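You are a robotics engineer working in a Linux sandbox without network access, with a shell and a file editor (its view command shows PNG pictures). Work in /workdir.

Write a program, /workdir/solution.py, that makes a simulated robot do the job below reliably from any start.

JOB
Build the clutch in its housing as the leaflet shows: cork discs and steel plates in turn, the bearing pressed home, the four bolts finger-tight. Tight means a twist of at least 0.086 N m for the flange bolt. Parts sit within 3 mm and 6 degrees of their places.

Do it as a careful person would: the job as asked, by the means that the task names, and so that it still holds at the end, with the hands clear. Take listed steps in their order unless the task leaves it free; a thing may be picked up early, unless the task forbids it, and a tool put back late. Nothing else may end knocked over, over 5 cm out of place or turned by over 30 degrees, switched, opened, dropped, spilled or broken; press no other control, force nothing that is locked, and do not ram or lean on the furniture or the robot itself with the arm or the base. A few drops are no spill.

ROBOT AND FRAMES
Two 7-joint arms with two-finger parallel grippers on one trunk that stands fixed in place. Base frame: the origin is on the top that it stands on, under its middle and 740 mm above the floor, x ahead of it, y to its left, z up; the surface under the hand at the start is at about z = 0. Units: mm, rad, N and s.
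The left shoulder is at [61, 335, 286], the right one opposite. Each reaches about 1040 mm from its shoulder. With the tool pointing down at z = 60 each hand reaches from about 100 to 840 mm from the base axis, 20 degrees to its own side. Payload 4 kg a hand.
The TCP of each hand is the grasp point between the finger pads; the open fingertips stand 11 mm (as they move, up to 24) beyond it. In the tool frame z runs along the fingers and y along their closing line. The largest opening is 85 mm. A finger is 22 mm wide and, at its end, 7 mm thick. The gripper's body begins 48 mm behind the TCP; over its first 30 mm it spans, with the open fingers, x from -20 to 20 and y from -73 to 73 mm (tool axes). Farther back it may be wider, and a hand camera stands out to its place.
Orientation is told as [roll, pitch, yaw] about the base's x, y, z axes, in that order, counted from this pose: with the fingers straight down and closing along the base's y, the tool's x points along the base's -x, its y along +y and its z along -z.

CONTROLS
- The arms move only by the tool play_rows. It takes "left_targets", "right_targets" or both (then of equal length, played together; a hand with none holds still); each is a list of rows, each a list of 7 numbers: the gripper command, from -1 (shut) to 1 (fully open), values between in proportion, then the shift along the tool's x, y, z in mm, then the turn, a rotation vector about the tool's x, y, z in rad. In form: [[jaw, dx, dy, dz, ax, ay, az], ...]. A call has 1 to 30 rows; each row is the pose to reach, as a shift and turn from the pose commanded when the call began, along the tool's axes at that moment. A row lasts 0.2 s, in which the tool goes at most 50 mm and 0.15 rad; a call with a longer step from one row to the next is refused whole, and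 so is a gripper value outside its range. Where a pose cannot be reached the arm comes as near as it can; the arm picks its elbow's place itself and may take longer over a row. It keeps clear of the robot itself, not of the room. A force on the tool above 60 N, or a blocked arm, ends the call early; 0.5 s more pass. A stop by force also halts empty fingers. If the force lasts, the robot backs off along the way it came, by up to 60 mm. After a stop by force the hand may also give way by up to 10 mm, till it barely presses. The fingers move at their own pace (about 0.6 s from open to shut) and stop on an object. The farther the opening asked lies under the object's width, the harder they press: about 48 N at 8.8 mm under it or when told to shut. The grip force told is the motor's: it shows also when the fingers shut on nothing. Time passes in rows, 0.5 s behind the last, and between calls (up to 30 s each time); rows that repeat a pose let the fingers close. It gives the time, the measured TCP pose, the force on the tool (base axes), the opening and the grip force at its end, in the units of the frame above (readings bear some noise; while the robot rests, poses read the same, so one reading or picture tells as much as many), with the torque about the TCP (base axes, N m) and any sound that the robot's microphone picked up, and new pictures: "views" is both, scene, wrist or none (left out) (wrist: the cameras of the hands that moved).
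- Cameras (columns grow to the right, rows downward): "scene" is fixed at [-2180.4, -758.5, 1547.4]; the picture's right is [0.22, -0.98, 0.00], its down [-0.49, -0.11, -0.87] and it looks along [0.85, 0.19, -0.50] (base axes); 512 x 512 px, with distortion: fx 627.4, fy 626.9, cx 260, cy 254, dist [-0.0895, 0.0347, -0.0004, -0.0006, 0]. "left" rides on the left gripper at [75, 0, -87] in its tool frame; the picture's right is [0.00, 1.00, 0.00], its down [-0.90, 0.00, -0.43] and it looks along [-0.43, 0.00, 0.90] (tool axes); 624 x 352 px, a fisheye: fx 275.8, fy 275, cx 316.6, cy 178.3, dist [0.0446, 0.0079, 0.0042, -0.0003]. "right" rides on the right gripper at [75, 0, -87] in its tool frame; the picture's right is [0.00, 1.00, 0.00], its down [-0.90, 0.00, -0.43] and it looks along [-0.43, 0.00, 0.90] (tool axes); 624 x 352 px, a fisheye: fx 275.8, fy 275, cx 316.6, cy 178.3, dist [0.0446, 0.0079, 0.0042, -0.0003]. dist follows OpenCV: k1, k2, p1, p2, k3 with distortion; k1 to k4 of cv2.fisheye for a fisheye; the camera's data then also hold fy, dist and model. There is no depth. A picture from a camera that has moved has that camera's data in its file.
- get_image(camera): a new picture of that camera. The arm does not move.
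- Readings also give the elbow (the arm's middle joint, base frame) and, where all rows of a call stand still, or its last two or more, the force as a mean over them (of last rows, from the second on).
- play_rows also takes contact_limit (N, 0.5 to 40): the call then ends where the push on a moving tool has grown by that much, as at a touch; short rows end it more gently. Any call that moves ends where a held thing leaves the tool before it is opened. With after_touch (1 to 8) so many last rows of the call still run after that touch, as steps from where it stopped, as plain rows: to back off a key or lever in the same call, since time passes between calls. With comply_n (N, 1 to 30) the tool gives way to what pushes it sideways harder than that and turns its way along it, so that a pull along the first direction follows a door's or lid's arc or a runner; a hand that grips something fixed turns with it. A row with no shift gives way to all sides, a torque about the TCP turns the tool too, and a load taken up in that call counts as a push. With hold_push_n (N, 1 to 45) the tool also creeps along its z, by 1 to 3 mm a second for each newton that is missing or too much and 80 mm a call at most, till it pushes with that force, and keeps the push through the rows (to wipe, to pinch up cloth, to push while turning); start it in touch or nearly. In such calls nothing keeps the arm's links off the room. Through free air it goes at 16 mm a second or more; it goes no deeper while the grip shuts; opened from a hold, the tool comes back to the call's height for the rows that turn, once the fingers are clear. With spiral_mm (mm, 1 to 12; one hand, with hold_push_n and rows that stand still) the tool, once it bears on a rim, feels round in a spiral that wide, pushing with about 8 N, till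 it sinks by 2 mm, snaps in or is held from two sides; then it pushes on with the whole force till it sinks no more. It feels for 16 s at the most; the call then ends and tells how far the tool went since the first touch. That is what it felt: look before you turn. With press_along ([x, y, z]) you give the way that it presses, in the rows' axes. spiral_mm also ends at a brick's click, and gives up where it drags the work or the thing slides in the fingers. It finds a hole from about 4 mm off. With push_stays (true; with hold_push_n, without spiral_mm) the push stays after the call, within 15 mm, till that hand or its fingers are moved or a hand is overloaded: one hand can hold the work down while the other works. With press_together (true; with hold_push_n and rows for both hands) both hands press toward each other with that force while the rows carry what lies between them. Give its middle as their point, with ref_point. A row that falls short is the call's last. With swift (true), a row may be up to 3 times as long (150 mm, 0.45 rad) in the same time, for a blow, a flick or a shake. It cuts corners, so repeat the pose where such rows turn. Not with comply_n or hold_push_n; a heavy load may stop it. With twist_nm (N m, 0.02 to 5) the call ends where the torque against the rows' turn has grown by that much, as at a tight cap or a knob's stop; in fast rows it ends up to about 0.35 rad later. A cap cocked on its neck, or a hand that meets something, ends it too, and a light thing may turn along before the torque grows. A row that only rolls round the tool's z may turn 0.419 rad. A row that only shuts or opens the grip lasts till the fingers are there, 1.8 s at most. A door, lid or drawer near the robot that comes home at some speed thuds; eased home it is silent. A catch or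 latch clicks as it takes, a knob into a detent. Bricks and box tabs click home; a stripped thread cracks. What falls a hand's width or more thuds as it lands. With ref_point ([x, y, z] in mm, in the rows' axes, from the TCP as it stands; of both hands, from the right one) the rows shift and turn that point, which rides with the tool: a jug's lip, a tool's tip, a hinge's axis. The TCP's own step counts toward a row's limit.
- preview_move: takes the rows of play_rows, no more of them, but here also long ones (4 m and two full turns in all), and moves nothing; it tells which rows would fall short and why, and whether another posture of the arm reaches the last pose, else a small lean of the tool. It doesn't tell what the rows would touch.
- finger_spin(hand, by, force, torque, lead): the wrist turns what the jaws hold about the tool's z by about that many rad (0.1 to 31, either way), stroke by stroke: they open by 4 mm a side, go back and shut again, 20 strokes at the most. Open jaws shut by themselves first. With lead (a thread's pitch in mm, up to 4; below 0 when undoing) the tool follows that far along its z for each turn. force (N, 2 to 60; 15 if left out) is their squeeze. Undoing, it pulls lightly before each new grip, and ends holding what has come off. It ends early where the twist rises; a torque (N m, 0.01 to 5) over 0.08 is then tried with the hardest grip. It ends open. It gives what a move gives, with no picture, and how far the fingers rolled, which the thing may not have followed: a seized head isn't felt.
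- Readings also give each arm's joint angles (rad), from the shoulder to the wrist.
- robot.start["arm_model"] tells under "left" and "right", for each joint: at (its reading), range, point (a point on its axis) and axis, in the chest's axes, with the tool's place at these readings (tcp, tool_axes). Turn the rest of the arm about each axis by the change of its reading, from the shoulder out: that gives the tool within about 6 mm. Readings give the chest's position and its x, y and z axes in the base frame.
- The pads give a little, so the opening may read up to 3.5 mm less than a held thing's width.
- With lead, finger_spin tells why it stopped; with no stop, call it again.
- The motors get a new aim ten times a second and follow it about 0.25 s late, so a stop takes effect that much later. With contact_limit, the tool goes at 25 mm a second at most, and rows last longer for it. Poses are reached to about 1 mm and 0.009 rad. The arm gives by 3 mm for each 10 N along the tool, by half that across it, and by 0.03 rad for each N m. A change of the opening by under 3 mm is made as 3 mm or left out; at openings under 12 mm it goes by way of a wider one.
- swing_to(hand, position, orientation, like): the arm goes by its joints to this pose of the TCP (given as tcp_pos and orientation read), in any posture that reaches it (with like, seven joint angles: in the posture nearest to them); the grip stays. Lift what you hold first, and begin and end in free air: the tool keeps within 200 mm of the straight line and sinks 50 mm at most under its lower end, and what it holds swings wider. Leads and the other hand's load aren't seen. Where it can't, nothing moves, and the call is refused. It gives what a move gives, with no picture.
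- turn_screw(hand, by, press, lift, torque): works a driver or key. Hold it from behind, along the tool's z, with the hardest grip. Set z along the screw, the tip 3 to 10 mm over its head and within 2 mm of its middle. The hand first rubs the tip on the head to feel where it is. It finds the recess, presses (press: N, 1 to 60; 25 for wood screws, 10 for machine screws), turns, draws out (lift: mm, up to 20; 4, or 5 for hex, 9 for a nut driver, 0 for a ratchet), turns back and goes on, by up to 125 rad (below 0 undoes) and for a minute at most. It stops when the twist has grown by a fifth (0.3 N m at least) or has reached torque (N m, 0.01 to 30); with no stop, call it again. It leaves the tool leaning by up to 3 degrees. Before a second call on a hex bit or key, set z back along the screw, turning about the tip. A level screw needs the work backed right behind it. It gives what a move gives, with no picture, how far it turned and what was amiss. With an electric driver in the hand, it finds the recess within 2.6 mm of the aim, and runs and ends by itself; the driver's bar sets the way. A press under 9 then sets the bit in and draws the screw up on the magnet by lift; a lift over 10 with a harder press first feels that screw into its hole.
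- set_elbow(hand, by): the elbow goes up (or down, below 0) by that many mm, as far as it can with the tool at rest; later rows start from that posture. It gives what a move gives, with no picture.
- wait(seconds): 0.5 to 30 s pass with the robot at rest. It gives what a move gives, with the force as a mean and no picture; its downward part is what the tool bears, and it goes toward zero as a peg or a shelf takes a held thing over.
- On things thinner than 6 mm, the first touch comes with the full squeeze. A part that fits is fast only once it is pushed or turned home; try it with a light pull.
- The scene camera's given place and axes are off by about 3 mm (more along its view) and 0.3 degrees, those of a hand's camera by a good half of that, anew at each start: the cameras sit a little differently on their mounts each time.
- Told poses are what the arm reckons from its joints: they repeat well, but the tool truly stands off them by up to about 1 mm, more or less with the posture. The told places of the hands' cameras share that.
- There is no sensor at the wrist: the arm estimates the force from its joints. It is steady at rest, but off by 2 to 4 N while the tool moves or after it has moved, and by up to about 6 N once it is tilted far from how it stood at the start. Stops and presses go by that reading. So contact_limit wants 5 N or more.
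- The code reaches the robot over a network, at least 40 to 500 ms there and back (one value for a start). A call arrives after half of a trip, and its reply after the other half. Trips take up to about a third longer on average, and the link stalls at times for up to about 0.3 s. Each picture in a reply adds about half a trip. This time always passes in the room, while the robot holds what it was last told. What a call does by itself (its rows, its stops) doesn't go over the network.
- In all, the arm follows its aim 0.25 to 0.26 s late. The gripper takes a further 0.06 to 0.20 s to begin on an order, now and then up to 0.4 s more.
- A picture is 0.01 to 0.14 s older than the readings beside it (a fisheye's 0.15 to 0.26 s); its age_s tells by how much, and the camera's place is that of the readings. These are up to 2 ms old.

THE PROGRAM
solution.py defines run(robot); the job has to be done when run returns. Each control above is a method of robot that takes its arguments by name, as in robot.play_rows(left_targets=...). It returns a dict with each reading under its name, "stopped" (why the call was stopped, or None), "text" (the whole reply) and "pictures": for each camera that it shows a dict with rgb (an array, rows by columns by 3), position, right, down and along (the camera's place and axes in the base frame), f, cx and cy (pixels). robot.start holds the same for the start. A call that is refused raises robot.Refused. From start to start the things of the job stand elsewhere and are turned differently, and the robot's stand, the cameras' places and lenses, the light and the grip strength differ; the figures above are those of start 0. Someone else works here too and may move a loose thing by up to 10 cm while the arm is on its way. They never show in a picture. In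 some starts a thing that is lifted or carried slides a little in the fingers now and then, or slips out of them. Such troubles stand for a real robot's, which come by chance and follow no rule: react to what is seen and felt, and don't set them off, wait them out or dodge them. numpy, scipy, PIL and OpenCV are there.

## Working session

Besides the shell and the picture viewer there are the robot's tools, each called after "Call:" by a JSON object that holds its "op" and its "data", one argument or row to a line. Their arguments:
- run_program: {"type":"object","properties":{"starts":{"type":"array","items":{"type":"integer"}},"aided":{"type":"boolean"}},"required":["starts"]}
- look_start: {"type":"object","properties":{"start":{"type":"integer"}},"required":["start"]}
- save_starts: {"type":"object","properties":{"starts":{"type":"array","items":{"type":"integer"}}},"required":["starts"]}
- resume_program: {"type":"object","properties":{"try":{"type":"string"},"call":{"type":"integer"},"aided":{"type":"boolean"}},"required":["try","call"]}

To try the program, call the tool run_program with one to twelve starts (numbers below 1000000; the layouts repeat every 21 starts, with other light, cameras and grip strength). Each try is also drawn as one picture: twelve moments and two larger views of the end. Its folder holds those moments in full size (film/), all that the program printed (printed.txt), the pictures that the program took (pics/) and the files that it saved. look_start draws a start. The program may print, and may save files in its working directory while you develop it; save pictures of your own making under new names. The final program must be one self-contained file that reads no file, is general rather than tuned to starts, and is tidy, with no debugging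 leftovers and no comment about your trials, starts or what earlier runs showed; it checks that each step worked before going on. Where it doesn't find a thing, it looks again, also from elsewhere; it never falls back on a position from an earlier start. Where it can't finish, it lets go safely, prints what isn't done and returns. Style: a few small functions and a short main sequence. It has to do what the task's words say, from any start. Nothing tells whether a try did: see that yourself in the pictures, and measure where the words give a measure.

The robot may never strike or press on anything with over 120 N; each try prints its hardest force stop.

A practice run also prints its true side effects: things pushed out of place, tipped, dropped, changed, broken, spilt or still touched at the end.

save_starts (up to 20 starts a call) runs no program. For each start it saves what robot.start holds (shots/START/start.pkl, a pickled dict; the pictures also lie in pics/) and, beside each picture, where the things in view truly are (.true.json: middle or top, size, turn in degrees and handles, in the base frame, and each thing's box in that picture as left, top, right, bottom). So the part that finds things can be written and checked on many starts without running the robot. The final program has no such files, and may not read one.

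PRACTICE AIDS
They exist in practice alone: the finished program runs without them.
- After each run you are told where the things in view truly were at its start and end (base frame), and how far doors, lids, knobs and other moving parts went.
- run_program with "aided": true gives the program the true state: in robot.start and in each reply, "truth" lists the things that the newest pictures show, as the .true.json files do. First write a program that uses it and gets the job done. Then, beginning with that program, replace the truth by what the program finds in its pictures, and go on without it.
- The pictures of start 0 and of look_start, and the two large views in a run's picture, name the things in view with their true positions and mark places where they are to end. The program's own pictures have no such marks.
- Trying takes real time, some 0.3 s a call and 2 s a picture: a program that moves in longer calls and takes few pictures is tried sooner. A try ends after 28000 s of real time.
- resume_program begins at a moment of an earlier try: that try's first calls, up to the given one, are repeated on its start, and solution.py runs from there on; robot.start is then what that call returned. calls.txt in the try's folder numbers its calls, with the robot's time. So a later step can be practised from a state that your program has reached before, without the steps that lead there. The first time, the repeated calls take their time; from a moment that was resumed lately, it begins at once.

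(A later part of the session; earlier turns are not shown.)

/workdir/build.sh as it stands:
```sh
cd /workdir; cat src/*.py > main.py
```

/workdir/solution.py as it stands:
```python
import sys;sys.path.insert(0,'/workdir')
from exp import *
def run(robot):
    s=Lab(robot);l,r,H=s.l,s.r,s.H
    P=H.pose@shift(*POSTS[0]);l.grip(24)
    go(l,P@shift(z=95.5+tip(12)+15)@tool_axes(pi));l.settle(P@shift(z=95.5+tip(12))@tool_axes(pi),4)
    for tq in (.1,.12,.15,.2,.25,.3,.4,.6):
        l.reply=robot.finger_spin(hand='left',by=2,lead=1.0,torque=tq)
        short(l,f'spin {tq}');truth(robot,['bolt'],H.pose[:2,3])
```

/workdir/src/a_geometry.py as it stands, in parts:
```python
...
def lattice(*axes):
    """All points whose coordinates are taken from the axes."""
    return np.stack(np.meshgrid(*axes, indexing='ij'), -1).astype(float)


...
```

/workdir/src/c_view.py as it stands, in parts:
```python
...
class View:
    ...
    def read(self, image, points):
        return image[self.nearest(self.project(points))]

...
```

```bash
cd /workdir; cat src/a_geometry.py src/b_parts.py
```

```text
"""Builds the clutch in its housing, step by step as the leaflet shows.

Poses are 4 x 4 matrices in the base frame, in mm. Each part is found by its colour in the hand
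cameras' pictures, measured by fitting its edges, carried with a grasp that suits both ends of the
way, and looked at again once it is in.
"""
from dataclasses import dataclass
from functools import cached_property
from itertools import product

import cv2
import numpy as np
from numpy import cos, pi, radians, sin
from numpy.linalg import inv, norm
from scipy import ndimage
from scipy.spatial.transform import Rotation

UP = np.array([0.0, 0.0, 1.0])


class Trouble(Exception):
    """A step did not work; it may be tried again."""


# ---------------------------------------------------------------- geometry

def turn(x=0.0, y=0.0, z=0.0):
    """The pose that turns by this rotation vector."""
    pose = np.eye(4)
    pose[:3, :3] = cv2.Rodrigues(np.array([x, y, z], float))[0]
    return pose


def shift(x=0.0, y=0.0, z=0.0):
    pose = np.eye(4)
    pose[:3, 3] = x, y, z
    return pose


def moved(pose, points):
    return np.asarray(points, float) @ pose[:3, :3].T + pose[:3, 3]


def rotvec(pose):
    return Rotation.from_matrix(pose[:3, :3]).as_rotvec()


def motion(step, about):
    """The motion that turns by step[3:] about a point and shifts by step[:3], in base axes."""
    return shift(*(about + step[:3])) @ turn(*step[3:]) @ shift(*-about)


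def step_between(start, end):
    return np.r_[end[:3, 3] - start[:3, 3], rotvec(end @ inv(start))]


def straight(start, end, pace, turning):
    """Poses on the straight way from start to end, at most pace mm and turning rad apart."""
    step = step_between(start, end)
    count = int(max(norm(step[:3]) / pace, norm(step[3:]) / turning)) + 1
    return [motion(step * k / count, start[:3, 3]) @ start for k in range(1, count + 1)]


def unit(vectors):
    return vectors / (norm(vectors, axis=-1, keepdims=True) + 1e-12)


def around(count, first=0.0):
    return first + np.arange(count) * 2 * pi / count


def wrapped(angle):
    return (angle + pi) % (2 * pi) - pi


def lean(pose):
    return np.arccos(np.clip(pose[2, 2], -1, 1))


def leaning(toward, by):
    """The turn that leans z toward this bearing and keeps y level."""
    return turn(z=toward) @ turn(y=by)


def gap(a, b):
    """The level distance between points."""
    return norm(np.asarray(a)[..., :2] - np.asarray(b)[..., :2], axis=-1)


def lattice(*axes):
    """All points whose coordinates are taken from the axes."""
    return np.stack(np.meshgrid(*axes, indexing='ij'), -1).astype(float)


def block(low, high, spacing):
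    """Points that fill a box."""
    return lattice(*[np.linspace(a, b, int(abs(b - a) / spacing) + 2) for a, b in zip(low, high)]).reshape(-1, 3)


DOWN = turn(y=pi)


def tool_axes(yaw, pitch=0.0):
    """The tool pointing down, its camera looking toward yaw; pitch swings the fingers that way."""
    return turn(z=yaw) @ turn(y=-pitch) @ DOWN


# ---------------------------------------------------------------- the parts

def arc(radius, z, angles=None, at=(0, 0)):
    """Points on a level circle, each with its tangent."""
    a = around(max(20, int(radius * 1.3))) if angles is None else np.ravel(angles)
    return np.c_[at[0] + radius * cos(a), at[1] + radius * sin(a), z + 0 * a, -sin(a), cos(a), 0 * a]


def line(start, end, count):
    start, end = np.array(start, float), np.array(end, float)
    points = start + (np.arange(count)[:, None] + 0.5) / count * (end - start)
    return np.c_[points, np.tile(unit(end - start), (count, 1))]


def placed(pose, edges):
    return np.c_[moved(pose, edges[:, :3]), edges[:, 3:] @ pose[:3, :3].T]


def repeated(count, *edges):
    """The edges, repeated evenly round the z axis."""
    return np.vstack([placed(turn(z=a), np.vstack(edges)) for a in around(count)])


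@dataclass(eq=False)
class Kind:
    """A kind of part, standing on its origin the way it is built in."""
    name: str
    colour: str
    face: tuple          # the ring that shows its colour from above: inner radius, outer radius, height
    tubes: list          # its body: inner radius, outer radius, bottom, top, and x, y where off the axis
    edges: list          # points on its sharp edges, with tangents
    grips: list = ()     # where the pads take it: a frame with y along their line, width, depth of the tips
    folds: int = 0       # how many ways round it fits; 0 for any
    sides: list = ()     # the tubes whose walls make its outline; it is then told by its outline alone
    leans: tuple = (0,)  # the leans at which it lies still, in degrees

    def __post_init__(self):
        self.tubes = np.array([tuple(tube) + (0, 0)[:6 - len(tube)] for tube in self.tubes], float)
        self.edges = np.vstack(self.edges)
        self.radius, self.height = self.tubes[:, 1].max(), self.tubes[:, 3].max()
        self.small = self.radius < 12
        self.body = np.vstack([arc(r, z, around(int(r * 2) + 6), at)[:, :3] for inner, outer, bottom, top, *at in self.tubes
                               for r, z in block((inner, bottom, 0), (outer, top, 0), 3.5)[::2, :2]])

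    def distance(self, points):
        """About how far points in the part's frame lie outside it; below 0 inside."""
        inner, outer, bottom, top, x, y = self.tubes.T
        r = np.hypot(points[..., :1] - x, points[..., 1:2] - y)
        z = points[..., 2:]
        radial = np.maximum(r - outer, np.where(inner > 0, inner - r, -outer))
        return np.maximum(radial, np.maximum(z - top, bottom - z)).min(-1)

    def outline(self, eye):
        """The edges, and the walls' outlines as seen from eye in the part's frame."""
        walls = [self.edges]
        for _, radius, bottom, top, _, _ in self.tubes[list(self.sides)]:
            spread = np.arccos(radius / max(np.hypot(*eye[:2]), radius))
            for a in np.arctan2(eye[1], eye[0]) + np.array([-spread, spread] if spread else []):
                at = radius * cos(a), radius * sin(a)
                walls.append(line((*at, bottom + 1), (*at, top - 1), int(min(8, (top - bottom) / 1.6))))
        return np.vstack(walls)

    def resting(self, axes, point):
        """The pose with these axes in which the part stands on the level of the point, its middle over it."""
        return shift(*point) @ shift(*-moved(axes, (0, 0, self.height / 2))[:2],
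                                     -moved(axes, self.body)[:, 2].min()) @ axes


def by_wall(angle, radius, z, width):
    """The two grips on a ring's wall, with the camera on either side."""
    return [(turn(z=angle) @ shift(radius, 0, z) @ turn(z=side), width, 3.5) for side in (pi / 2, -pi / 2)]


def by_ends(length):
    return shift(z=length / 2) @ turn(x=pi / 2), length, 3.5


POSTS = [(24 * cos(a), 24 * sin(a)) for a in radians([45, 225, 135, 315])]
WALL = radians(np.linspace(9, 36, 6))

HOUSING = Kind(
    'housing', 'red', (68, 79, 8), [(56, 61.5, 34, 68), (0, 66, 0, 34), (0, 8, 34, 62), (0, 113, 0, 12)],
    [repeated(8, arc(61.5, 68, WALL), arc(57.5, 68, WALL)), repeated(4, line((80, -78, 8), (80, 78, 8), 18))], folds=4)
WASHER = Kind(
    'thrust washer', 'gold', (12, 19, 4), [(11, 20, 0, 4)], [arc(20, 3.7), arc(11.4, 4)],
    [(shift(z=2), 40, 3.5)], folds=2)
CENTRE = Kind(
    'clutch centre', 'steel', (38, 53, 5),
    [(8, 54, 0, 4.5), (33, 37, 0, 27), (8, 15, 0, 23)] + [(3, 5, 0, 54, *at) for at in POSTS],
    [arc(53.6, 4.5), arc(32.7, 27), arc(36.8, 27), arc(15, 23)] + [arc(3, 54, at=at) for at in POSTS],
    [(turn(z=pi / 4) @ shift(z=44), 58, 10)], folds=4)
CORK = Kind(
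    'cork disc', 'cork', (44, 54, 3), [(43.5, 55, 0, 3)],
    [arc(43.5, 3), repeated(8, arc(55, 3, radians(np.linspace(10, 35, 5))), line((61, -5, 2.5), (61, 5, 2.5), 3),
                            line((56, 6, 2.5), (60.5, 6, 2.5), 2), line((56, -6, 2.5), (60.5, -6, 2.5), 2))],
    by_wall(pi / 8, 48.5, 1.5, 13), folds=8)
STEEL = Kind(
    'steel plate', 'steel', (41, 53, 2), [(37.5, 54, 0, 2)],
    [arc(54, 2), repeated(16, arc(41, 2, radians([-2, 2])), arc(37.5, 2, radians([8.5, 14])),
                          line((38.5, 3.6, 2), (40, 3.6, 2), 1), line((38.5, -3.6, 2), (40, -3.6, 2), 1))],
    by_wall(0, 45, 1, 18), folds=16)
PLATE = Kind(
    'spring plate', 'steel', (0, 54, 8), [(6, 55, 0, 8), (11, 14.5, 8, 18)],
    [arc(55, 8), arc(14.5, 18), arc(12, 18)] + [arc(5.35, 8, at=at) for at in POSTS],
    [(shift(z=13), 29, 3.5)], folds=4)
BEARING = Kind(
    'bearing', 'blue', (6, 10, 9), [(0, 11, 0, 9)], [arc(9.6, 9, around(28)), arc(6.3, 9), arc(10.9, 0.5)],
    [(shift(z=7), 22, 3.5)])
PIN = Kind(
    'lifter pin', 'black', (0, 6, 11), [(0, 6.8, 8, 17), (0, 3.8, 1, 8), (0, 2.8, 0, 1)],
    [arc(6.7, 16.9), arc(6.7, 8), arc(3.75, 1), arc(2.8, 0)],
    [(shift(z=12.5), 13.6, 3.5), by_ends(17)], sides=[0, 1], leans=(0, 68, 90, 180))
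SPRING = Kind(
    'spring', 'green', (0, 8, 12), [(0, 8.4, 0, 24)], [arc(8.4, 0.3), arc(8.4, 23.7)],
    [(shift(z=19), 16.8, 7), by_ends(24)], sides=[0], leans=(0, 90))
BOLT = Kind(
    'flange bolt', 'gold', (0, 7, 15), [(0, 9.5, 14, 15.8), (0, 2.9, 1.3, 14), (0, 6, 15.8, 23.8), (0, 1.9, 0, 1.3)],
    [arc(9.4, 14.1, around(28)), arc(9.4, 15.6, around(28)), arc(1.9, 0.1, around(10)), arc(2.85, 1.4, around(10)),
     repeated(6, line((-3.46, 6, 23.8), (3.46, 6, 23.8), 3), line((6.9, 0, 17), (6.9, 0, 23.3), 3))],
    [(shift(z=19.8), 12, 2.5), (shift(z=14.9), 19, 5)], sides=[1], leans=(106.4, 180))


@dataclass(eq=False)
class Thing:
    kind: Kind
    pose: np.ndarray
    score: float = 0.0

    def distance(self, points):
        return self.kind.distance(moved(inv(self.pose), points))

    @property
    def middle(self):
        return moved(self.pose, (0, 0, self.kind.height / 2))

    @property
    def body(self):
        return moved(self.pose, self.kind.body)
```

```bash
cd /workdir; cat src/c_view.py src/d_find.py
```

```text
# ---------------------------------------------------------------- pictures

MOUNT = shift(75, 0, -87.3) @ turn(y=-radians(25.5)) @ turn(z=pi / 2)
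PAD_EDGES = np.vstack([edge for s in (1, -1) for edge in (
    line((11, s * 49.4, -25), (11, s * 49.4, -1), 8), line((11, s * 44.2, -25), (11, s * 44.2, 7), 8),
    line((11, s * 44.5, -25.8), (11, s * 48.2, -25.8), 4), line((11, s * 42.8, 8.1), (11, s * 44.2, 8.1), 3),
    line((-11, s * 42.8, -13), (-11, s * 42.8, 8), 8), line((-7, s * 42.55, 11.3), (7, s * 42.55, 11.3), 6))])
# Blocks that make a finger: half its width, its thickness, and from where to where behind its tip.
FINGER = ((11, 7, 0, 38), (7.5, 13, 5, 38), (15, 19, 38, 46), (19, 34, 46, 95))
# Logarithms, against the bench's, of red over green, blue over green and green; how high such things stand.
COLOURS = {'bench': (0, 0, -0.3, -1), 'steel': (0.15, -0.13, 0.35, 18), 'black': (0.13, -0.08, -0.7, 17),
           'cork': (0.36, -0.3, 0, 15), 'wood': (0.36, -0.5, 0.3, 13), 'gold': (0.36, -0.76, 0, 20),
           'green': (-0.24, -0.42, -0.4, 25), 'red': (0.9, -0.15, -0.5, 21), 'blue': (-0.12, 0.17, -0.3, 10)}


def tip(opening):
    """How far the fingertips stand beyond the TCP."""
    return np.sqrt(57.0 ** 2 - (opening / 2 - 5.6) ** 2) - 32.6


def finger_distance(points, opening):
    """About how far points in the tool's frame lie outside the fingers."""
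    x, y, behind = np.abs(points[..., 0]), np.abs(points[..., 1]) - opening / 2, tip(opening) - points[..., 2]
    return np.min([np.max([x - half, y - thick, -y, start - behind], 0) for half, thick, start, _ in FINGER], 0)


class View:
    """A hand camera's picture, with where the camera and the fingers were."""

    def __init__(self, picture, tool, opening, mount, bench):
        self.picture, self.tool, self.opening, self.bench = picture, tool, opening, bench
        self.pose = tool @ mount
        self.eye = self.pose[:3, 3]
        self.focal = np.array([picture['f'], picture['fy']])
        self.centre = np.array([picture['cx'], picture['cy']])
        self.bend = np.r_[np.array(picture['dist'])[::-1], 1]
        self.rgb = cv2.GaussianBlur(np.asarray(picture['rgb'], np.float32), (0, 0), 0.6)
        self.size = np.array(self.rgb.shape[1::-1])

    def project(self, points):
        p = (points - self.eye) @ self.pose[:3, :3]
        r = np.hypot(p[..., 0], p[..., 1]) + 1e-9
        angle = np.arctan2(r, p[..., 2])
        return self.centre + self.focal * p[..., :2] * (angle * np.polyval(self.bend, angle ** 2) / r)[..., None]

    def nearest(self, pixels):
        """The rows and columns nearest to the pixels; the picture's border for those outside it."""
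        whole = np.clip(np.rint(pixels), 0, self.size - 1).astype(int)
        return whole[..., 1], whole[..., 0]

    def read(self, image, points):
        return image[self.nearest(self.project(points))]

    @cached_property
    def blind(self):
        """The pixels that show the fingers or lie at the picture's border."""
        blind = (norm(lattice(*map(np.arange, self.size)) - self.centre, axis=-1).T > 300).astype(np.uint8)
        blind[:3] = blind[-25:] = blind[:, :3] = blind[:, -3:] = 1
        for (half, thick, start, end), side in product(FINGER, (-1, 1)):
            inner = self.opening / 2
            corners = block((-half, side * inner, tip(self.opening) - start),
                            (half, side * (inner + thick), tip(self.opening) - end), 10)
            pixels = np.rint(self.project(moved(self.tool, corners))).astype(np.int32)
            cv2.fillConvexPoly(blind, cv2.convexHull(pixels), 1)
        return cv2.dilate(blind, np.ones((5, 5))) > 0

    @cached_property
    def colours(self):
        """For each pixel, the number of its colour; -1 where the view is blind."""
        red, green, blue = cv2.split(np.log((self.rgb + 8) / (self.bench + 8)).astype(np.float32))
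        misses = [(red - green - r) ** 2 + (blue - green - b) ** 2 + (0.12 * (green - g)) ** 2
                  for r, b, g, _ in COLOURS.values()]
        return np.where(self.blind, -1, np.argmin(misses, 0)).astype(np.int8)

    @cached_property
    def contrast(self):
        """For eight directions, how much the picture changes along each at every pixel."""
        soft = cv2.GaussianBlur(self.rgb, (0, 0), 0.8)
        dx, dy = (cv2.Sobel(soft, -1, *order) / 3 for order in ((1, 0), (0, 1)))
        change = np.array([norm(dx * cos(a) + dy * sin(a), axis=-1) for a in around(16)[:8]], np.float32)
        return np.sqrt(np.minimum(change, 70))

    def sees(self, points, things=()):
        """Which of the points are in the picture and hidden by neither the fingers nor the things."""
        pixels = self.project(points)
        clear = (np.abs(pixels - self.size / 2) < self.size / 2 - 4).all(-1) & (norm(pixels - self.centre, axis=-1) < 300)
        ray = unit(self.eye - points)[:, None]
        for thing in things:
            steps = np.r_[1:8:0.7, 8:70:1.8][:, None]
            clear[clear] = thing.distance(points[clear, None] + steps * ray[clear]).min(1) > -0.35
        steps = np.minimum(np.r_[70:140:2.0][:, None], norm(points - self.eye, axis=1)[:, None, None] - 1.5)
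        return clear & (finger_distance(moved(inv(self.tool), self.eye - steps * ray), self.opening).min(1) > 0.4)

    def edges_of(self, thing, others=()):
        """The thing's edges that the view shows."""
        edges = placed(thing.pose, thing.kind.outline(moved(inv(thing.pose), self.eye)))
        if thing.kind.sides:
            behind = edges[:, None, :3] + np.r_[1:28:0.7][:, None] * unit(edges[:, :3] - self.eye)[:, None]
            edges = edges[thing.distance(behind).min(1) > -0.35]
        return edges[self.sees(edges[:, :3], {thing, *others})]

    def across(self, edges):
        """The edge points' pixels, and the directions across the edges there."""
        pixels = self.project(edges[:, :3])
        along = unit(self.project(edges[:, :3] + 0.05 * edges[:, 3:]) - pixels)
        return pixels, along[:, ::-1] * (-1, 1)

    def match(self, edges, offsets):
        """For each offset of the edges, how well they then lie on the picture's."""
        normal = self.across(edges)[1]
        direction = np.rint(np.arctan2(normal[:, 1], normal[:, 0]) * 8 / pi).astype(int) % 8
        strength = self.contrast[(direction, *self.nearest(self.project(edges[:, :3] + offsets[:, None])))]
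        return strength.sum(1) / max(len(edges), 15)

    def find_edges(self, edges, reach):
        """For each edge point, how many pixels off the picture's edge lies, and how strong that is."""
        pixels, normal = self.across(edges)
        steps = np.arange(-reach - 1.5, reach + 1.51, 0.5)
        at = (pixels[:, None] + steps[:, None] * normal[:, None]).T[::-1]
        profile = np.array([ndimage.map_coordinates(self.rgb[..., k], at, order=1, mode='nearest') for k in range(3)]).T
        slope = norm(profile[:, 4:] - profile[:, :-4], axis=-1)
        before, here, after, steps = slope[:, :-2], slope[:, 1:-1], slope[:, 2:], steps[3:-3]
        peaks = np.where((here >= before) & (here >= after), np.sqrt(here) * np.exp(-0.5 * (steps / reach) ** 2), 0)
        best = np.arange(len(edges)), peaks.argmax(1)
        between = (after - before)[best] / (2 * (2 * here - before - after)[best] + 1e-6)
        return steps[best[1]] + 0.5 * np.clip(between, -1, 1), np.where(peaks[best] > 0, here[best], 0)

    def pull(self, edges, reach, about):
        """Rows (Jacobian | offset | weight) for the step about a point that lays the edges on the picture's."""
        points = edges[:, :3]
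        pixels, normal = self.across(edges)
        offset, strength = self.find_edges(edges, reach)
        slope = np.stack([((self.project(points + d) - pixels) * normal).sum(1) for d in np.eye(3) * 0.01], 1) * 100
        return np.c_[slope, np.cross(points - about, slope), offset, np.clip(strength / 20 - 0.3, 0, 1) ** 2]


def robust_step(rows, reach, off, give):
    """The step that best meets the pulls, while off + step stays within about give."""
    slopes, offset, weight = rows[:, :6], rows[:, 6], rows[:, 7]
    step, stiffness = np.zeros(6), np.array(give, float) ** -2
    for _ in range(5):
        trusted = slopes.T * weight / (1 + ((offset - slopes @ step) / (0.3 * reach)) ** 2)
        step = np.linalg.solve(trusted @ slopes + np.diag(stiffness), trusted @ offset - off * stiffness)
    return step


def fit_together(things, views, others, give, reaches=(4, 3, 2, 1.5, 1.5)):
    """The motion that lays the things' edges on the views', and the share of them that then lie there."""
    step, about = np.zeros(6), things[0].middle
    for reach in (*reaches, None):
        there = [Thing(thing.kind, motion(step, about) @ thing.pose) for thing in things]
        edges = [np.vstack([view.edges_of(thing, [*there, *others]) for thing in there]) for view in views]
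        if reach:
            rows = np.vstack([view.pull(seen, reach, about + step[:3]) for view, seen in zip(views, edges)])
            step = step + robust_step(rows, reach, step, give)
    offset, strength = np.hstack([view.find_edges(seen, 1.5) for view, seen in zip(views, edges)])
    return motion(step, about), ((np.abs(offset) < 0.9) & (strength > 9)).sum() / max(len(offset), 15)


def fit(thing, views, others, give, reaches=(4, 3, 2, 1.5, 1.5)):
    change, score = fit_together([thing], views, others, give, reaches)
    return Thing(thing.kind, change @ thing.pose, score)


def calibrated(pictures):
    """Where a camera truly sits on its hand, told from the open fingers; and the bench's colour in it."""
    pixels = np.array([picture['rgb'] for picture in pictures], np.float32)
    red, green, blue = np.moveaxis(pixels, -1, 0)
    bench = np.median(pixels[(blue > 1.1 * red) & (blue > 0.95 * green) & (blue > 50)], 0)
    view = View({**pictures[0], 'rgb': 255 * (np.median(pixels, 0) / 255) ** 0.6}, np.eye(4), 85, MOUNT, bench)
    offsets = block((-5, -5, -5), (5, 5, 5), 0.5)
    step = np.r_[offsets[view.match(PAD_EDGES, offsets).argmax()], 0, 0, 0]
    for reach in (2, 1.5, 1.5, 1.5):
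        rows = view.pull(placed(motion(step, 0 * UP), PAD_EDGES), reach, step[:3])
        step = step + robust_step(rows, reach, step, (10, 10, 10, 0.004, 0.004, 0.004))
    return inv(motion(step, 0 * UP)) @ MOUNT, bench


# ---------------------------------------------------------------- finding and measuring

CELL = 2.0
FIXED = 1e-3


def shown(view, points, *colours):
    """Which of the points show one of the colours."""
    return np.isin(view.read(view.colours, points), [list(COLOURS).index(colour) for colour in colours])


def spots(kind, views, cells, levels):
    """The points over the cells where the views show the kind's colour in its shape: (match, point), best first."""
    inner, outer, _ = kind.face
    steps = CELL * np.arange(-(outer // CELL) - 5, outer // CELL + 6)
    r = norm(lattice(steps, steps), axis=-1)
    face, rim = (r >= inner) & (r <= outer), (abs(r - outer - 7) <= 2) | (abs(r - inner + 9) <= 3)

    def match(view, z):
        colours = view.read(view.colours, cells + z * UP)
        same = colours == list(COLOURS).index(kind.colour)
        return (cv2.filter2D(same.astype(np.float32), -1, face / face.sum())
                - cv2.filter2D((same | (colours < 0)).astype(np.float32), -1, rim / rim.sum())).clip(0)

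    matches = np.array([np.sort([match(view, z) for view in views], 0)[-2:].mean(0) for z in levels])
    best, points = matches.max(0), cells + np.array(levels)[matches.argmax(0)][..., None] * UP
    found = []
    peaks = (best > 0.12) & (best == ndimage.maximum_filter(best, 7))
    for value, point in sorted(zip(best[peaks], points[peaks]), key=lambda spot: -spot[0]):
        if all(gap(point, other) > min(1.6 * kind.radius, 40) for _, other in found):
            found.append((value, point))
    return found


def orientations(kind):
    """The ways in which a loose part may be turned."""
    if kind.sides:
        return [leaning(a, by) for by in radians(range(0, 91 if kind is SPRING else 181, 15))
                for a in around(int(20 * sin(by)) + 1)]
    yaws = around(96)[:96 // kind.folds] if kind.folds > 2 else [0]
    tilts = [np.eye(4)] + [turn(0.16 * cos(a), 0.16 * sin(a)) for a in around(6)]
    return [tilt @ turn(z=yaw) for yaw in yaws for tilt in (tilts if kind is not HOUSING else tilts[:1])]


def colour_share(thing, views, others=()):
    """How much of the thing's coloured face shows that colour."""
    kind = thing.kind
    colours = {'gold': ('gold', 'wood'), 'cork': ('cork', 'wood')}.get(kind.colour, [kind.colour])
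    inner, outer, z = kind.face
    face = np.vstack([arc(r, z)[:, :3] for r in np.linspace(inner + 1, outer - 1, 3)])
    points = thing.body if kind.sides else moved(thing.pose, face)
    hits = np.hstack([shown(view, points[view.sees(points, others if kind.sides else [thing, *others])], *colours)
                      for view in views])
    return hits.sum() / max(len(hits), 15)


def at_rest(thing, views, others):
    """The thing, set to the lean and the level at which such a part lies, where the views agree with that."""
    kind, pose = thing.kind, thing.pose
    toward = np.arctan2(pose[1, 2], pose[0, 2])
    rest = radians(min(kind.leans, key=lambda degrees: abs(radians(degrees) - lean(pose))))
    axes = leaning(toward, rest) @ inv(leaning(toward, lean(pose))) @ shift(*-pose[:3, 3]) @ pose
    if abs(rest - lean(pose)) > (0.25 if kind.small else 0.03):
        return thing
    bottom = thing.middle[2] - moved(kind.resting(axes, 0 * UP), (0, 0, kind.height / 2))[2]
    level = next((level for level in (0, 12) if abs(bottom - level) < 2.5), bottom)
    guess = Thing(kind, kind.resting(axes, (*thing.middle[:2], level)))
    rested = fit(guess, views, others, (3, 3, 0.05 if level in (0, 12) else 2, FIXED, FIXED, 0.2), (2, 1.5, 1.5))
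    return rested if rested.score > thing.score - 0.12 else thing


def measure(kind, point, views, others):
    """The part whose coloured face lies near the point, fitted to the views."""
    offsets = lattice(*[np.arange(-2.4, 2.5, 1.2)] * 2, np.arange(-4, 4.1, 2)).reshape(-1, 3)
    guesses = []
    for axes in orientations(kind):
        guess = Thing(kind, shift(*point) @ axes @ shift(z=-kind.face[2]))
        matches = sum(view.match(view.edges_of(guess), offsets) for view in views)
        guesses.append((matches.max(), Thing(kind, shift(*offsets[matches.argmax()]) @ guess.pose)))
    guesses.sort(key=lambda guess: -guess[0])
    fits = [fit(guess, views, others, (3, 3, 3, 0.1, 0.1, 0.1)) for _, guess in guesses[:6]]
    thing = at_rest(max(fits, key=lambda thing: thing.score + colour_share(thing, views, others)), views, others)
    if kind.small:
        toward = np.arctan2(thing.pose[1, 2], thing.pose[0, 2])
        thing.pose = shift(*thing.pose[:3, 3]) @ leaning(toward, lean(thing.pose))
    if kind is WASHER:
        thing.pose = thing.pose @ turn(z=board_bearing(thing, views) - pi / 2)
    return thing


def board_bearing(washer, views):
    """Which way the board under the washer runs: the pads are clear of its battens only along it."""
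    angles = around(48)
    wood = sum(shown(view, moved(washer.pose, arc(31, -8, angles)[:, :3]), 'wood', 'cork', 'gold') for view in views)
    return np.angle(wood @ np.exp(2j * angles)) / 2


def convincing(thing, views, others):
    return thing.score > 0.45 and colour_share(thing, views, others) > 0.45


def clutter(views, thing=None):
    """A function that tells up to what height other things may stand at points, by the colours there."""
    images = []
    for view in views:
        heights = np.array([colour[3] for colour in COLOURS.values()] + [26], np.float32)[view.colours]
        for point in thing.body if thing else ():
            radius = 2.8 * view.focal[0] / norm(point - view.eye)
            cv2.circle(heights, np.rint(view.project(point)).astype(int).tolist(), round(radius), -1, -1)
        images.append(cv2.dilate(cv2.erode(heights, np.ones((4, 4))), np.ones((8, 8))))
    return lambda points: np.min([view.read(image, points) for view, image in zip(views, images)], 0)


def bench_and_leaflet(views, cells):
    """The cells where loose parts may lie; the frame of the leaflet's foot, and half its width."""
    bare = np.any([shown(view, cells, 'bench') for view in views], 0).astype(np.uint8)
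    _, labels, stats, _ = cv2.connectedComponentsWithStats(cv2.morphologyEx(bare, cv2.MORPH_OPEN, np.ones((9, 9))))
    left, top, width, height, _ = stats[1 + stats[1:, 4].argmax()]
    bench = np.zeros(bare.shape, bool)
    bench[top + 5:top + height - 5, left + 5:left + width - 5] = True
    covered = (bench & (bare == 0) & (cells[..., 0] > 400)).astype(np.uint8)
    covered = cv2.morphologyEx(covered, cv2.MORPH_OPEN, np.ones((62, 62)))
    if not covered.any():
        raise Trouble('the leaflet was not found')
    corners = cv2.boxPoints(cv2.minAreaRect(cells[covered > 0][:, :2].astype(np.float32)))
    right, left = sorted(sorted(corners, key=lambda corner: corner[0])[:2], key=lambda corner: corner[1])
    foot = shift(*(left + right) / 2) @ turn(z=np.arctan2(right[0] - left[0], left[1] - right[1]))
    half = norm(left - right) / 2
    local = moved(inv(foot), cells)
    return bench & ((local[..., 0] < -3) | (np.abs(local[..., 1]) > half + 3)), foot, half
```

```bash
cd /workdir; cat tmp/a.py; cat tmp/t.py; cat tmp/sv.py; sed -n '/^SHOULDER/,$p' old/main0.py | head -220
```

```text
from sv import *
cells=lattice(np.arange(-120,820,CELL),np.arange(-1020,860,CELL),[0])[:,:,0]
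for s in range(11):
    t0=time.time();vs=survey(s);old=pickle.load(open(f'mounts{s}.pkl','rb'));new=pickle.load(open(f'cal{s}.pkl','rb'))
    ok,foot,half=bench_and_leaflet(vs,cells);print('==',s,[(n[0]-o)[:3,3] for n,o in zip(new,old)],foot[:2,3],np.degrees(foot[1,0]).round(1),half,cells[ok].min(0),cells[ok].max(0))
    tr=truths(s);H=spots(HOUSING,vs,cells,[8]);print('  H',[(round(float(v),2),p[:2]) for v,p in H[:2]])
    ok&=np.abs(cells-H[0][1])[...,:2].max(-1)>82
    for k,n,z in [(WASHER,1,19),(CENTRE,1,6),(CORK,4,14),(STEEL,3,14),(PLATE,1,15),(BEARING,1,9),(PIN,1,12),(SPRING,4,14),(BOLT,4,10)]:
        sp=[(v,p) for v,p in spots(k,vs,cells,[z]) if ok[int((p[0]+120)/2),int((p[1]+1020)/2)]]
        T=[t['centre'] for t in tr if NAME.get(t['name']) is k]
        print('  ',k.name[:8],len(T),' '.join(f"{v:.2f}"+('*' if any(gap(p,c)<10 for c in T) else f'({p[0]:.0f},{p[1]:.0f})' if i<n else '') for i,(v,p) in enumerate(sp[:n+2])),end=' |')
    print(round(time.time()-t0,1))
save('a.png',grid([PAL[vs[1].colours],np.where(vs[1].blind[...,None],vs[1].rgb*2,vs[1].rgb/2)],2))
import sys;sys.path.insert(0,'/workdir')
from main import *
import pickle,glob,os,json,time
np.set_printoptions(precision=2,suppress=True,linewidth=200)
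def L(d,k): return pickle.load(open(f'{d}/{k}.pkl','rb'))['pic']
def told(p):
    T=np.eye(4);T[:3]=np.array([p[k] for k in ('right','down','along','position')]).T;T[:3,:3]=Rotation.from_matrix(T[:3,:3]).as_matrix();return T@inv(MOUNT)
def save(n,im): cv2.imwrite(n,np.ascontiguousarray(np.clip(im,0,255).astype('u1')[...,::-1]))
def grid(ims,n):
    ims=list(ims)
    while len(ims)%n: ims.append(np.zeros_like(ims[0]))
    return np.vstack([np.hstack(ims[i:i+n]) for i in range(0,len(ims),n)])
PAL=np.array([(50,50,80),(255,255,255),(0,0,0),(200,100,100),(150,110,50),(255,255,0),(0,255,0),(255,0,0),(0,200,255),(120,0,120)],'f4')
def show(v,at,things=(),half=100,size=400,text='',others=(),img=None):
    o=v.project(np.array(at,float));s=size/2/half
    M=np.array([[-s,0,size/2+s*o[0]],[0,-s,size/2+s*o[1]]])
    im=np.clip(cv2.warpAffine(v.rgb if img is None else img,M,(size,size),flags=cv2.INTER_CUBIC),0,255).astype('u1')
    for t in things:
        for u in v.project(v.edges_of(t,[*things,*others])[:,:3])@M[:,:2].T+M[:,2]:
            cv2.circle(im,(int(u[0]*8),int(u[1]*8)),7,(255,0,0),-1,cv2.LINE_AA,3)
    for i,x in enumerate(text.split('\n')): cv2.putText(im,x,(3,14+15*i),0,.45,(255,255,0),1,cv2.LINE_AA)
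    return im
def desc(t):
    T=t.pose;return f'{t.kind.name} {t.middle.round(1)} lean {np.degrees(lean(T)):.1f} yaw {np.degrees(np.arctan2(T[1,0],T[0,0])):.1f} s{t.score:.2f}'
from t import *
def survey(s):
    f=f'/workdir/tmp/cal{s}.pkl';sv=pickle.load(open(f'/workdir/runs/005_start{s}/survey.pkl','rb'))
    if not os.path.exists(f): pickle.dump((calibrated(sv[:4]),calibrated(sv[4:])),open(f,'wb'))
    m=pickle.load(open(f,'rb'));return [View(p,told(p),85,*m[i//4]) for i,p in enumerate(sv)]
def truths(s):
    th={}
    for f in glob.glob(f'/workdir/shots/{s}/pics/*.true.json'):
        for t in json.load(open(f))['things']: th[(t['name'],tuple(t['centre']))]=t
    return list(th.values())
NAME={'thrust washer':WASHER,'clutch centre':CENTRE,'cork disc':CORK,'plain steel plate':STEEL,'spring plate':PLATE,'release bearing':BEARING,'lifter pin':PIN,'green spring':SPRING,'flange bolt':BOLT}
SHOULDER = np.array([60.0, 330.0, 285.8])
UPPER_ARM, FOREARM, WRIST = 420.8, 314.3, 309.5
JOINT_RANGE = np.array([3.05, 2.19, 3.05, 2.53, 3.05, 2.04, 3.05])
MIRROR = np.diag([1.0, -1.0, 1.0, 1.0])


def posture(side, tool, swivel=0.0):
    """The joint angles, elbow and wrist for a tool pose, the elbow up or swivelled; None if out of reach."""
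    flip = np.eye(4) if side == 'left' else MIRROR
    tool = flip @ tool @ flip
    wrist = tool[:3, 3] - WRIST * tool[:3, 2] - SHOULDER
    bend = (wrist @ wrist - UPPER_ARM ** 2 - FOREARM ** 2) / (2 * UPPER_ARM * FOREARM)
    if abs(bend) > 0.97:
        return None
    bend = np.arccos(bend)
    rise = angle_between(UP, wrist) - np.arctan2(FOREARM * sin(bend), UPPER_ARM + FOREARM * cos(bend))
    upper = turn(*unit(wrist) * swivel) @ turn(z=np.arctan2(wrist[1], wrist[0])) @ turn(y=rise)
    ahead = np.sign(upper[2, 0]) * -1
    hand = inv(upper @ turn(y=bend)) @ tool @ turn(z=pi)
    joints = np.array([
        -np.arctan2(ahead * upper[1, 2], ahead * upper[0, 2]), ahead * np.arccos(min(upper[2, 2], 1)),
        np.arctan2(ahead * upper[2, 1], -ahead * upper[2, 0]), bend, np.arctan2(hand[1, 2], hand[0, 2]),
        np.arccos(min(hand[2, 2], 1)), np.arctan2(hand[2, 1], -hand[2, 0])])
    if abs(joints[4]) > pi / 2:
        joints[4:] = wrapped(joints[4] + pi), -joints[5], wrapped(joints[6] + pi)
    return joints, moved(flip, SHOULDER + UPPER_ARM * upper[:3, 2]), moved(flip, SHOULDER + wrist)


class Hand:
    def __init__(self, robot, side):
        self.robot, self.side = robot, side
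        self.mount = MOUNT
        self.reply = robot.start
        self.asked = self.opening

    def reading(self, name):
        return np.array(self.reply[f'{self.side}_{name}'], float)

    @property
    def pose(self):
        roll, pitch, yaw = self.reading('orientation')
        return shift(*self.reading('tcp_pos')) @ turn(z=yaw) @ turn(y=pitch) @ turn(x=roll) @ DOWN

    @property
    def opening(self):
        return float(self.reading('grip_width'))

    def play(self, poses, **options):
        """Plays tool poses, given in the tool's own frame; tells whether nothing stopped them."""
        jaw = float(np.clip(self.asked / 42.5 - 1, -1, 1))
        rows = [[jaw, *pose[:3, 3].tolist(), *rotvec(pose).tolist()] for pose in poses]
        self.reply = self.robot.play_rows(**{f'{self.side}_targets': rows}, **options)
        return not self.reply['stopped']

    def move(self, target, pace=45.0, **options):
        """Goes straight to the target, by pace mm a row; tells whether nothing stopped it."""
        while True:
            start = self.pose
            step = step_between(start, target)
            count = int(max(norm(step[:3]) / pace, norm(step[3:]) / 0.13)) + 1
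            poses = [inv(start) @ nudged(start, step * k / count) for k in range(1, min(count, 28) + 1)]
            free = self.play(poses + poses[-1:], **options)
            if count <= 28 or not free or 'out of reach' in self.reply['text']:
                return free

    def settle(self, target, pace=45.0):
        """Goes to the target and corrects until the readings say it is there."""
        for _ in range(4):
            self.move(target, pace)
            miss = step_between(self.pose, target)
            if norm(miss[:3]) < 0.3 and norm(miss[3:]) < 0.006:
                break

    def swing(self, target, joints):
        angles = Rotation.from_matrix((target @ DOWN)[:3, :3]).as_euler('xyz')
        self.reply = self.robot.swing_to(hand=self.side, position=target[:3, 3].tolist(),
                                         orientation=angles.tolist(), like=joints.tolist())

    def grip(self, opening):
        self.asked = opening
        self.play([np.eye(4)] * 3)

    def picture(self):
        return self.robot.get_image(camera=self.side)['pictures'][self.side]

    def look(self):
        return View(self.picture(), self.mount, self.opening)
```

```bash
cd /workdir; cat old/lab.py; cat runs/005_start0/solution.py; nproc; free -m
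```

```text
import sys;sys.path.insert(0,'/workdir');sys.path.insert(0,'/workdir/tmp')
from t import *
def st(h,t=''):
    print(f"{t} [{h.reply['clock']}] {h.side[0]} p{h.reading('tcp_pos')} o{h.reply[h.side+'_orientation']} F{h.reading('force')} M{h.reading('moment')} w{h.opening} g{h.reading('grip_force')}",h.reply['stopped'] or '', [l for l in h.reply['text'].split('\n') if ':' not in l[:32] and 'allow a turn' not in l or 'sound' in l or 'heard' in l] or '')
def up(h,z=170):
    T=h.pose.copy()
    if T[2,3]<z: T[2,3]=z;h.move(T)
def go(h,T,z=170):
    up(h,z);A=T.copy();A[2,3]=max(z,T[2,3]);q=posture(h.side,A)[0];h.swing(A,q);h.settle(T)
def hands(robot):
    sv=pickle.load(open('/workdir/runs/005_start1/survey.pkl','rb'))
    l,r=Hand(robot,'left'),Hand(robot,'right');l.mount,r.mount=calibrated_mount(sv[:4]),calibrated_mount(sv[4:]);return l,r
def vpose(t,yaw,dist=140,off=0.35,pitch=0):
    R=tool_axes(yaw,pitch);return shift(*(np.array(t,float)-R[:3,:3]@(MOUNT[:3,3]+dist*np.array([-sin(off),0,cos(off)]))))@R
def truth(robot,names):
    for t in robot.get_image(camera='scene')['truth']:
        if any(n in t['name'] for n in names): print('   TRUE',t['name'],t['centre'],t['yaw'],t['tilt'])
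class Lab:
    def __init__(s,robot):
        s.robot=robot;s.l,s.r=hands(robot);s.ims=[];s.H=Thing(HOUSING,shift(276.44,0.22,0.3))
    def take(s,l,kind,T,grasp,w,yaw):
        go(l,vpose(moved(T,(0,0,kind.height/2)),yaw,150));l.grip(min(85,w+16));t=fit(Thing(kind,T),[l.look()],give=(5,5,1,.02,.02,.3));print(kind.name,desc(t.pose),t.score)
        G=grasp(t.pose);l.settle(shift(z=25)@G);l.move(G,10);l.grip(0);st(l,'gripped');l.move(shift(z=25)@G,10)
        hold=inv(G)@t.pose;v=l.look();h=fit(Thing(kind,v.tool@hold),[v],give=(2,2,2,.05,.05,.1));print(' in hand',step_between(v.tool@hold,h.pose),h.score);s.ims.append(show(v,h.middle,[h],150 if kind.radius>30 else 60));return inv(v.tool)@h.pose
    def put(s,l,kind,hold,goal,z0,z1,w,limit=10):
        go(l,shift(z=z0+4)@goal@inv(hold))
        l.settle(shift(z=z0+2)@goal@inv(hold));l.move(shift(z=z1)@goal@inv(hold),4,contact_limit=limit);st(l,'down');print('  part z',(l.pose@hold)[2,3])
        if w is None: return
        l.grip(l.opening+w);s.after(l,kind)
    def after(s,l,kind):
        up(l,150);v=l.look();s.ims.append(show(v,s.H.pose[:3,3]+[0,0,60],[],120));truth(s.robot,[kind.name],s.H.pose[:2,3])
    def done(s): save('sheet.png',grid(s.ims,4))
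def truth(robot,names,near=None):
    for t in robot.get_image(camera='left')['truth']:
        if any(n in t['name'] for n in names) and (near is None or norm(t['centre'][:2]-near)<70): print('   TRUE',t['name'],t['centre'],t['yaw'],t['tilt'])
def search(kind,mid,views,tilt):
    best=[]
    for a in around(24):
        R=turn(z=a)@turn(y=tilt)@turn(z=pi/6);t=Thing(kind,shift(*mid)@R@shift(z=-kind.height/2))
        D=np.array([(x,y,0,0,0,0) for x in np.arange(-6,6.1,1.5) for y in np.arange(-6,6.1,1.5)])
        sc=sum(edge_match(v,visible_edges(t,v)[None]+D[:,None],1.5) for v in views)
        best.append((sc.max(),Thing(kind,shift(*D[sc.argmax(),:3])@t.pose)))
    best.sort(key=lambda b:-b[0])
    return max((fit(b[1],views,give=(3,3,1,.1,.1,.2),reaches=(3,2,1.5,1.5)) for b in best[:3]),key=lambda t:t.score)
def two(h,mid,yaw):
    vs=[]
    for d in (-.7,.7):
        go(h,vpose(mid,yaw+d,150));vs.append(h.look())
    return vs
def short(h,t=''):
    print(t,f"[{h.reply['clock']}] p{h.reading('tcp_pos')} F{h.reading('force')} M{h.reading('moment')} w{h.opening}",[l[:330] for l in h.reply['text'].split('\n') if ':' not in l[:32] and 'allow a turn' not in l or 'sound' in l or 'heard' in l or 'stop' in l or 'finger' in l] or '')
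def fk(side,q):
    flip=np.eye(4) if side=='left' else MIRROR
    e=shift(*SHOULDER)@turn(z=-q[0])@turn(y=q[1])@turn(z=q[2])@shift(z=UPPER_ARM)
    w=e@turn(y=q[3])@shift(z=FOREARM)
    return flip@w@turn(z=q[4])@turn(y=q[5])@turn(z=q[6]-pi)@shift(z=WRIST)@flip
def swing(h,T,q,depth=0):
    try: h.swing(T,q)
    except h.robot.Refused as e:
        print('refused',depth,e)
        if depth>2: raise
        m=(h.reading('joint angles')+q)/2;M=fk(h.side,m)
        if M[2,3]<200:
            M[2,3]=200
        swing(h,M,m,depth+1);swing(h,T,q,depth+1)
def go(h,T,z=170):
    up(h,z);A=T.copy();A[2,3]=max(z,T[2,3]);q=posture(h.side,A)[0];swing(h,A,q);h.settle(T)
import sys;sys.path.insert(0,'/workdir')
from dev import *
np.set_printoptions(precision=3,suppress=True,linewidth=200)
def run(robot):
    h=Hand(robot,'right');l=Hand(robot,'left');P=np.pi
    def pose(y,yaw):
        R=tool(yaw,-0.2);return np.array([300,y,370])-R@CAM,R
    pics=[]
    swing(h,[250,-650,350],tool(-P/2))
    swing(l,*pose(50,P/2))
    for y in (50,250,450,650):
        l.sync();l.go(*pose(y,P/2),hold=1,step=48);pics.append(l.pic())
    swing(h,*pose(-150,-P/2))
    for y in (-150,-350,-550,-750):
        h.sync();h.go(*pose(y,-P/2),hold=1,step=48);pics.append(h.pic())
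    pickle.dump(pics,open('survey.pkl','wb'))
2
               total        used        free      shared  buff/cache   available
Mem:            3984         267        3761          13         160        3717
Swap:              0           0           0
```

```bash
cd /workdir; python - <<'E'
import re
p='src/c_view.py';s=open(p).read()
s=s.replace("blind = (norm(lattice(*map(np.arange, self.size)) - self.centre, axis=-1).T > 300).astype(np.uint8)","blind = np.array(norm(lattice(*map(np.arange, self.size)) - self.centre, axis=-1).T > 300, np.uint8, order='C')")
open(p,'w').write(s)
E
sh build.sh; cd tmp; rm -f cal*.pkl; time python a.py
```

```text
== 0 [array([ 0.01, -0.01, -0.03]), array([ 0.02,  0.  , -0.03])] [ 510. -258.] 0.0 208.0 [-110. -936.    0.] [732. 450.   0.]
  H [(0.2, array([ 224., -252.]))]
   thrust w 1 0.99* |   clutch c 1 0.83(356,-412) 0.80 0.71 |   cork dis 4 0.37* 0.34* 0.32* 0.28* 0.16 0.14 |   steel pl 3 0.98* 0.94* 0.85* 0.42 0.28 |   spring p 1 0.65(366,-248) 0.59* 0.52 |   bearing 1 0.27* |   lifter p 1 0.90(370,-246) 0.75* 0.69 |   spring 4 0.89* 0.89* 0.86* 0.80* |   flange b 0 0.63(358,184) 0.61(362,162) 0.61(386,178) 0.42(248,-722) 0.41 0.38 |11.5
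== 1 [array([ 0.01,  0.01, -0.03]), array([ 0.01,  0.  , -0.01])] [556.  94.] 0.0 207.99997 [ -84. -692.    0.] [784. 688.   0.]
  H [(0.17, array([278.,   2.]))]
   thrust w 1 0.75* |   clutch c 1 0.83(242,-318) 0.44* 0.42 |   cork dis 4 0.70* 0.69* 0.64* 0.57* 0.22 0.20 |   steel pl 3 0.97* 0.49* 0.45* 0.31 0.25 |   spring p 1 0.53(50,336) 0.49 0.47 |   bearing 1 0.32* |   lifter p 1 0.76(414,-16) 0.67 0.63 |   spring 4 0.92* 0.91* 0.82* 0.46* |   flange b 0 0.62(406,428) 0.51(418,-508) 0.41(172,-480) 0.31(602,-334) 0.27 |11.5
== 2 [array([ 0.02, -0.01, -0.02]), array([ 0.02, -0.01, -0.02])] [ 566. -326.] 0.0 208.0 [ -96. -986.    0.] [782. 394.   0.]
  H [(0.31, array([ 276., -302.]))]
   thrust w 1 0.97* |   clutch c 1 0.80(254,-612) 0.79 0.71 |   cork dis 4 0.41* 0.37* 0.35* 0.27* 0.12 0.12 |   steel pl 3 0.96* 0.91* 0.83* 0.40 0.34 |   spring p 1 0.67* 0.61 0.51 |   bearing 1 0.43* |   lifter p 1 0.84(392,-308) 0.80* 0.78 |   spring 4 0.95* 0.94* 0.86* 0.83* |   flange b 0 0.64(398,132) 0.64(426,138) 0.63(422,118) 0.60(412,146) 0.56 0.38 |8.9
== 3 [array([ 0.01,  0.  , -0.01]), array([ 0.01, -0.  , -0.02])] [574.   6.] 0.0 209.99997 [ -82. -690.    0.] [780. 690.   0.]
  H [(0.16, array([278.,   2.])), (0.15, array([674., -48.]))]
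   thrust w 1 0.83* |   clutch c 1 0.85(232,-320) 0.45 0.41* |   cork dis 4 0.70* 0.70* 0.62* 0.54* 0.24 0.19 |   steel pl 3 0.96* 0.48* 0.43* 0.29 0.24 |   spring p 1 0.58* 0.53 0.48 |   bearing 1 0.29* |   lifter p 1 0.68(428,-10) 0.67 0.66 |   spring 4 0.94* 0.80* 0.48* 0.46* |   flange b 0 0.65(332,-520) 0.64(402,430) 0.59(104,-406) 0.56(414,444) 0.55 0.50 |9.0
== 4 [array([ 0.01, -0.  , -0.03]), array([ 0.02, -0.01, -0.03])] [550. 188.] 0.0 208.0 [ -78. -602.    0.] [786. 790.   0.]
  H [(0.14, array([280.,  96.]))]
   thrust w 1 0.97* |   clutch c 1 0.63(246,-64) 0.51 0.37* |   cork dis 4 0.64* 0.61* 0.58* 0.58* 0.23 0.19 |   steel pl 3 0.64* 0.55* 0.32(448,88) 0.20 0.18 |   spring p 1 0.52(50,336) 0.42 0.40 |   bearing 1 0.37* |   lifter p 1 0.91* 0.67 0.61 |   spring 4 0.96* 0.85* 0.70* 0.53* |   flange b 0 0.73(562,-394) 0.65(408,524) 0.65(432,536) 0.59(578,-286) 0.58 0.55 |7.8
== 5 [array([ 0.01, -0.  , -0.01]), array([ 0.01, -0.01, -0.02])] [588. 106.] 0.0 207.99997 [ -80. -600.    0.] [786. 790.   0.]
  H [(0.16, array([278.,  96.]))]
   thrust w 1 1.00* 0.12 |   clutch c 1 0.64(244,-64) 0.51 0.35* |   cork dis 4 0.64* 0.63* 0.58* 0.58* 0.23 0.18 |   steel pl 3 0.67* 0.55* 0.31(464,84) 0.21 0.18 |   spring p 1 0.54(50,334) 0.42* 0.40 |   bearing 1 0.46* |   lifter p 1 0.57(104,312) 0.55 0.55 |   spring 4 0.95* 0.93* 0.89* 0.88* |   flange b 0 0.77(200,-424) 0.73(134,-274) 0.69(128,-42) 0.66(380,544) 0.65 0.62 |8.1
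== 6 [array([ 0.01,  0.  , -0.03]), array([ 0.02,  0.01, -0.02])] [534. -95.] 0.0 206.99997 [ -80. -788.    0.] [782. 594.   0.]
  H [(0.16, array([ 276., -102.]))]
   thrust w 1 0.98* |   clutch c 1 0.83(244,-264) 0.79 0.75 |   cork dis 4 0.63* 0.61* 0.40* 0.29* 0.18 0.17 |   steel pl 3 0.95* 0.94* 0.88* 0.44 0.31 |   spring p 1 0.80* 0.55 0.43 |   bearing 1 0.29* |   lifter p 1 0.90* 0.66 0.62 |   spring 4 0.99* 0.82* 0.81* 0.48* |   flange b 0 0.78(398,-580) 0.70(402,-684) 0.66(432,338) 0.66(96,-630) 0.66 0.66 |8.2
== 7 [array([ 0.01,  0.  , -0.02]), array([ 0.02, -0.01, -0.01])] [ 546. -306.] 0.0 202.0 [ -84. -984.    0.] [784. 394.   0.]
  H [(0.34, array([ 274., -302.]))]
   thrust w 1 0.85* 0.13 |   clutch c 1 0.79(244,-616) 0.76 0.44* |   cork dis 4 0.39* 0.39* 0.34* 0.32* 0.13 |   steel pl 3 0.96* 0.90* 0.47* 0.33 0.17 |   spring p 1 0.74* 0.54 0.49 |   bearing 1  |   lifter p 1 0.76* 0.69 0.68 |   spring 4 0.90* 0.88* 0.49* 0.43* |   flange b 0 0.66(94,-410) 0.64(408,130) 0.61(348,-842) 0.59(432,134) 0.58 0.20 |8.0
== 8 [array([ 0.01, -0.01, -0.03]), array([ 0.01, -0.  , -0.02])] [ 568. -191.] 0.0 207.0 [ -78. -888.    0.] [782. 502.   0.]
  H [(0.16, array([ 278., -198.])), (0.15, array([ 670., -242.]))]
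   thrust w 1 0.97* |   clutch c 1 0.85(248,-368) 0.84 0.69 |   cork dis 4 0.52* 0.39* 0.32* 0.31* 0.18 0.16 |   steel pl 3 0.97* 0.97* 0.83* 0.36 0.31 |   spring p 1 0.74* 0.53 0.48 |   bearing 1 0.26* |   lifter p 1 0.79* 0.71 0.68 |   spring 4 0.96* 0.96* 0.58* 0.44* |   flange b 0 0.65(414,240) 0.64(392,220) 0.64(390,238) 0.58(412,218) 0.42 0.41 |7.8
== 9 [array([ 0.02, -0.  , -0.01]), array([ 0.02,  0.01, -0.03])] [ 540. -251.] 0.0 207.0 [ -78. -986.    0.] [784. 394.   0.]
  H [(0.34, array([ 276., -300.])), (0.15, array([ 642., -310.]))]
   thrust w 1 0.98* 0.13 |   clutch c 1 0.85(244,-618) 0.76 0.48* |   cork dis 4 0.39* 0.38* 0.32* 0.31* 0.14 |   steel pl 3 0.97* 0.90* 0.43* 0.33 0.20 |   spring p 1 0.78* 0.56 0.47 |   bearing 1 0.30* |   lifter p 1 0.82* 0.73 0.70 |   spring 4 0.79* 0.76* 0.73* 0.47* |   flange b 0 0.76(392,-794) 0.64(390,140) 0.61(416,156) 0.61(394,160) 0.61 0.51 |7.8
== 10 [array([ 0.01, -0.  , -0.01]), array([ 0.01,  0.  , -0.02])] [ 558. -388.] 0.0 208.0 [ -80. -988.    0.] [784. 392.   0.]
  H [(0.34, array([ 276., -302.])), (0.15, array([ 670., -444.]))]
   thrust w 1 0.97* |   clutch c 1 0.86(232,-464) 0.83 0.80 |   cork dis 4 0.39* 0.38* 0.32* 0.31* 0.15 0.13 |   steel pl 3 0.97* 0.96* 0.95* 0.41 0.34 |   spring p 1 0.81* 0.55 0.47 |   bearing 1 0.34* 0.26 |   lifter p 1 0.85* 0.65 0.59 |   spring 4 0.99* 0.80* 0.77* 0.49* |   flange b 0 0.68(496,152) 0.63(524,150) 0.51(342,-818) 0.45(34,-490) 0.24 0.19 |8.5
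real	1m37.770s
user	1m32.425s
sys	0m5.352s
```

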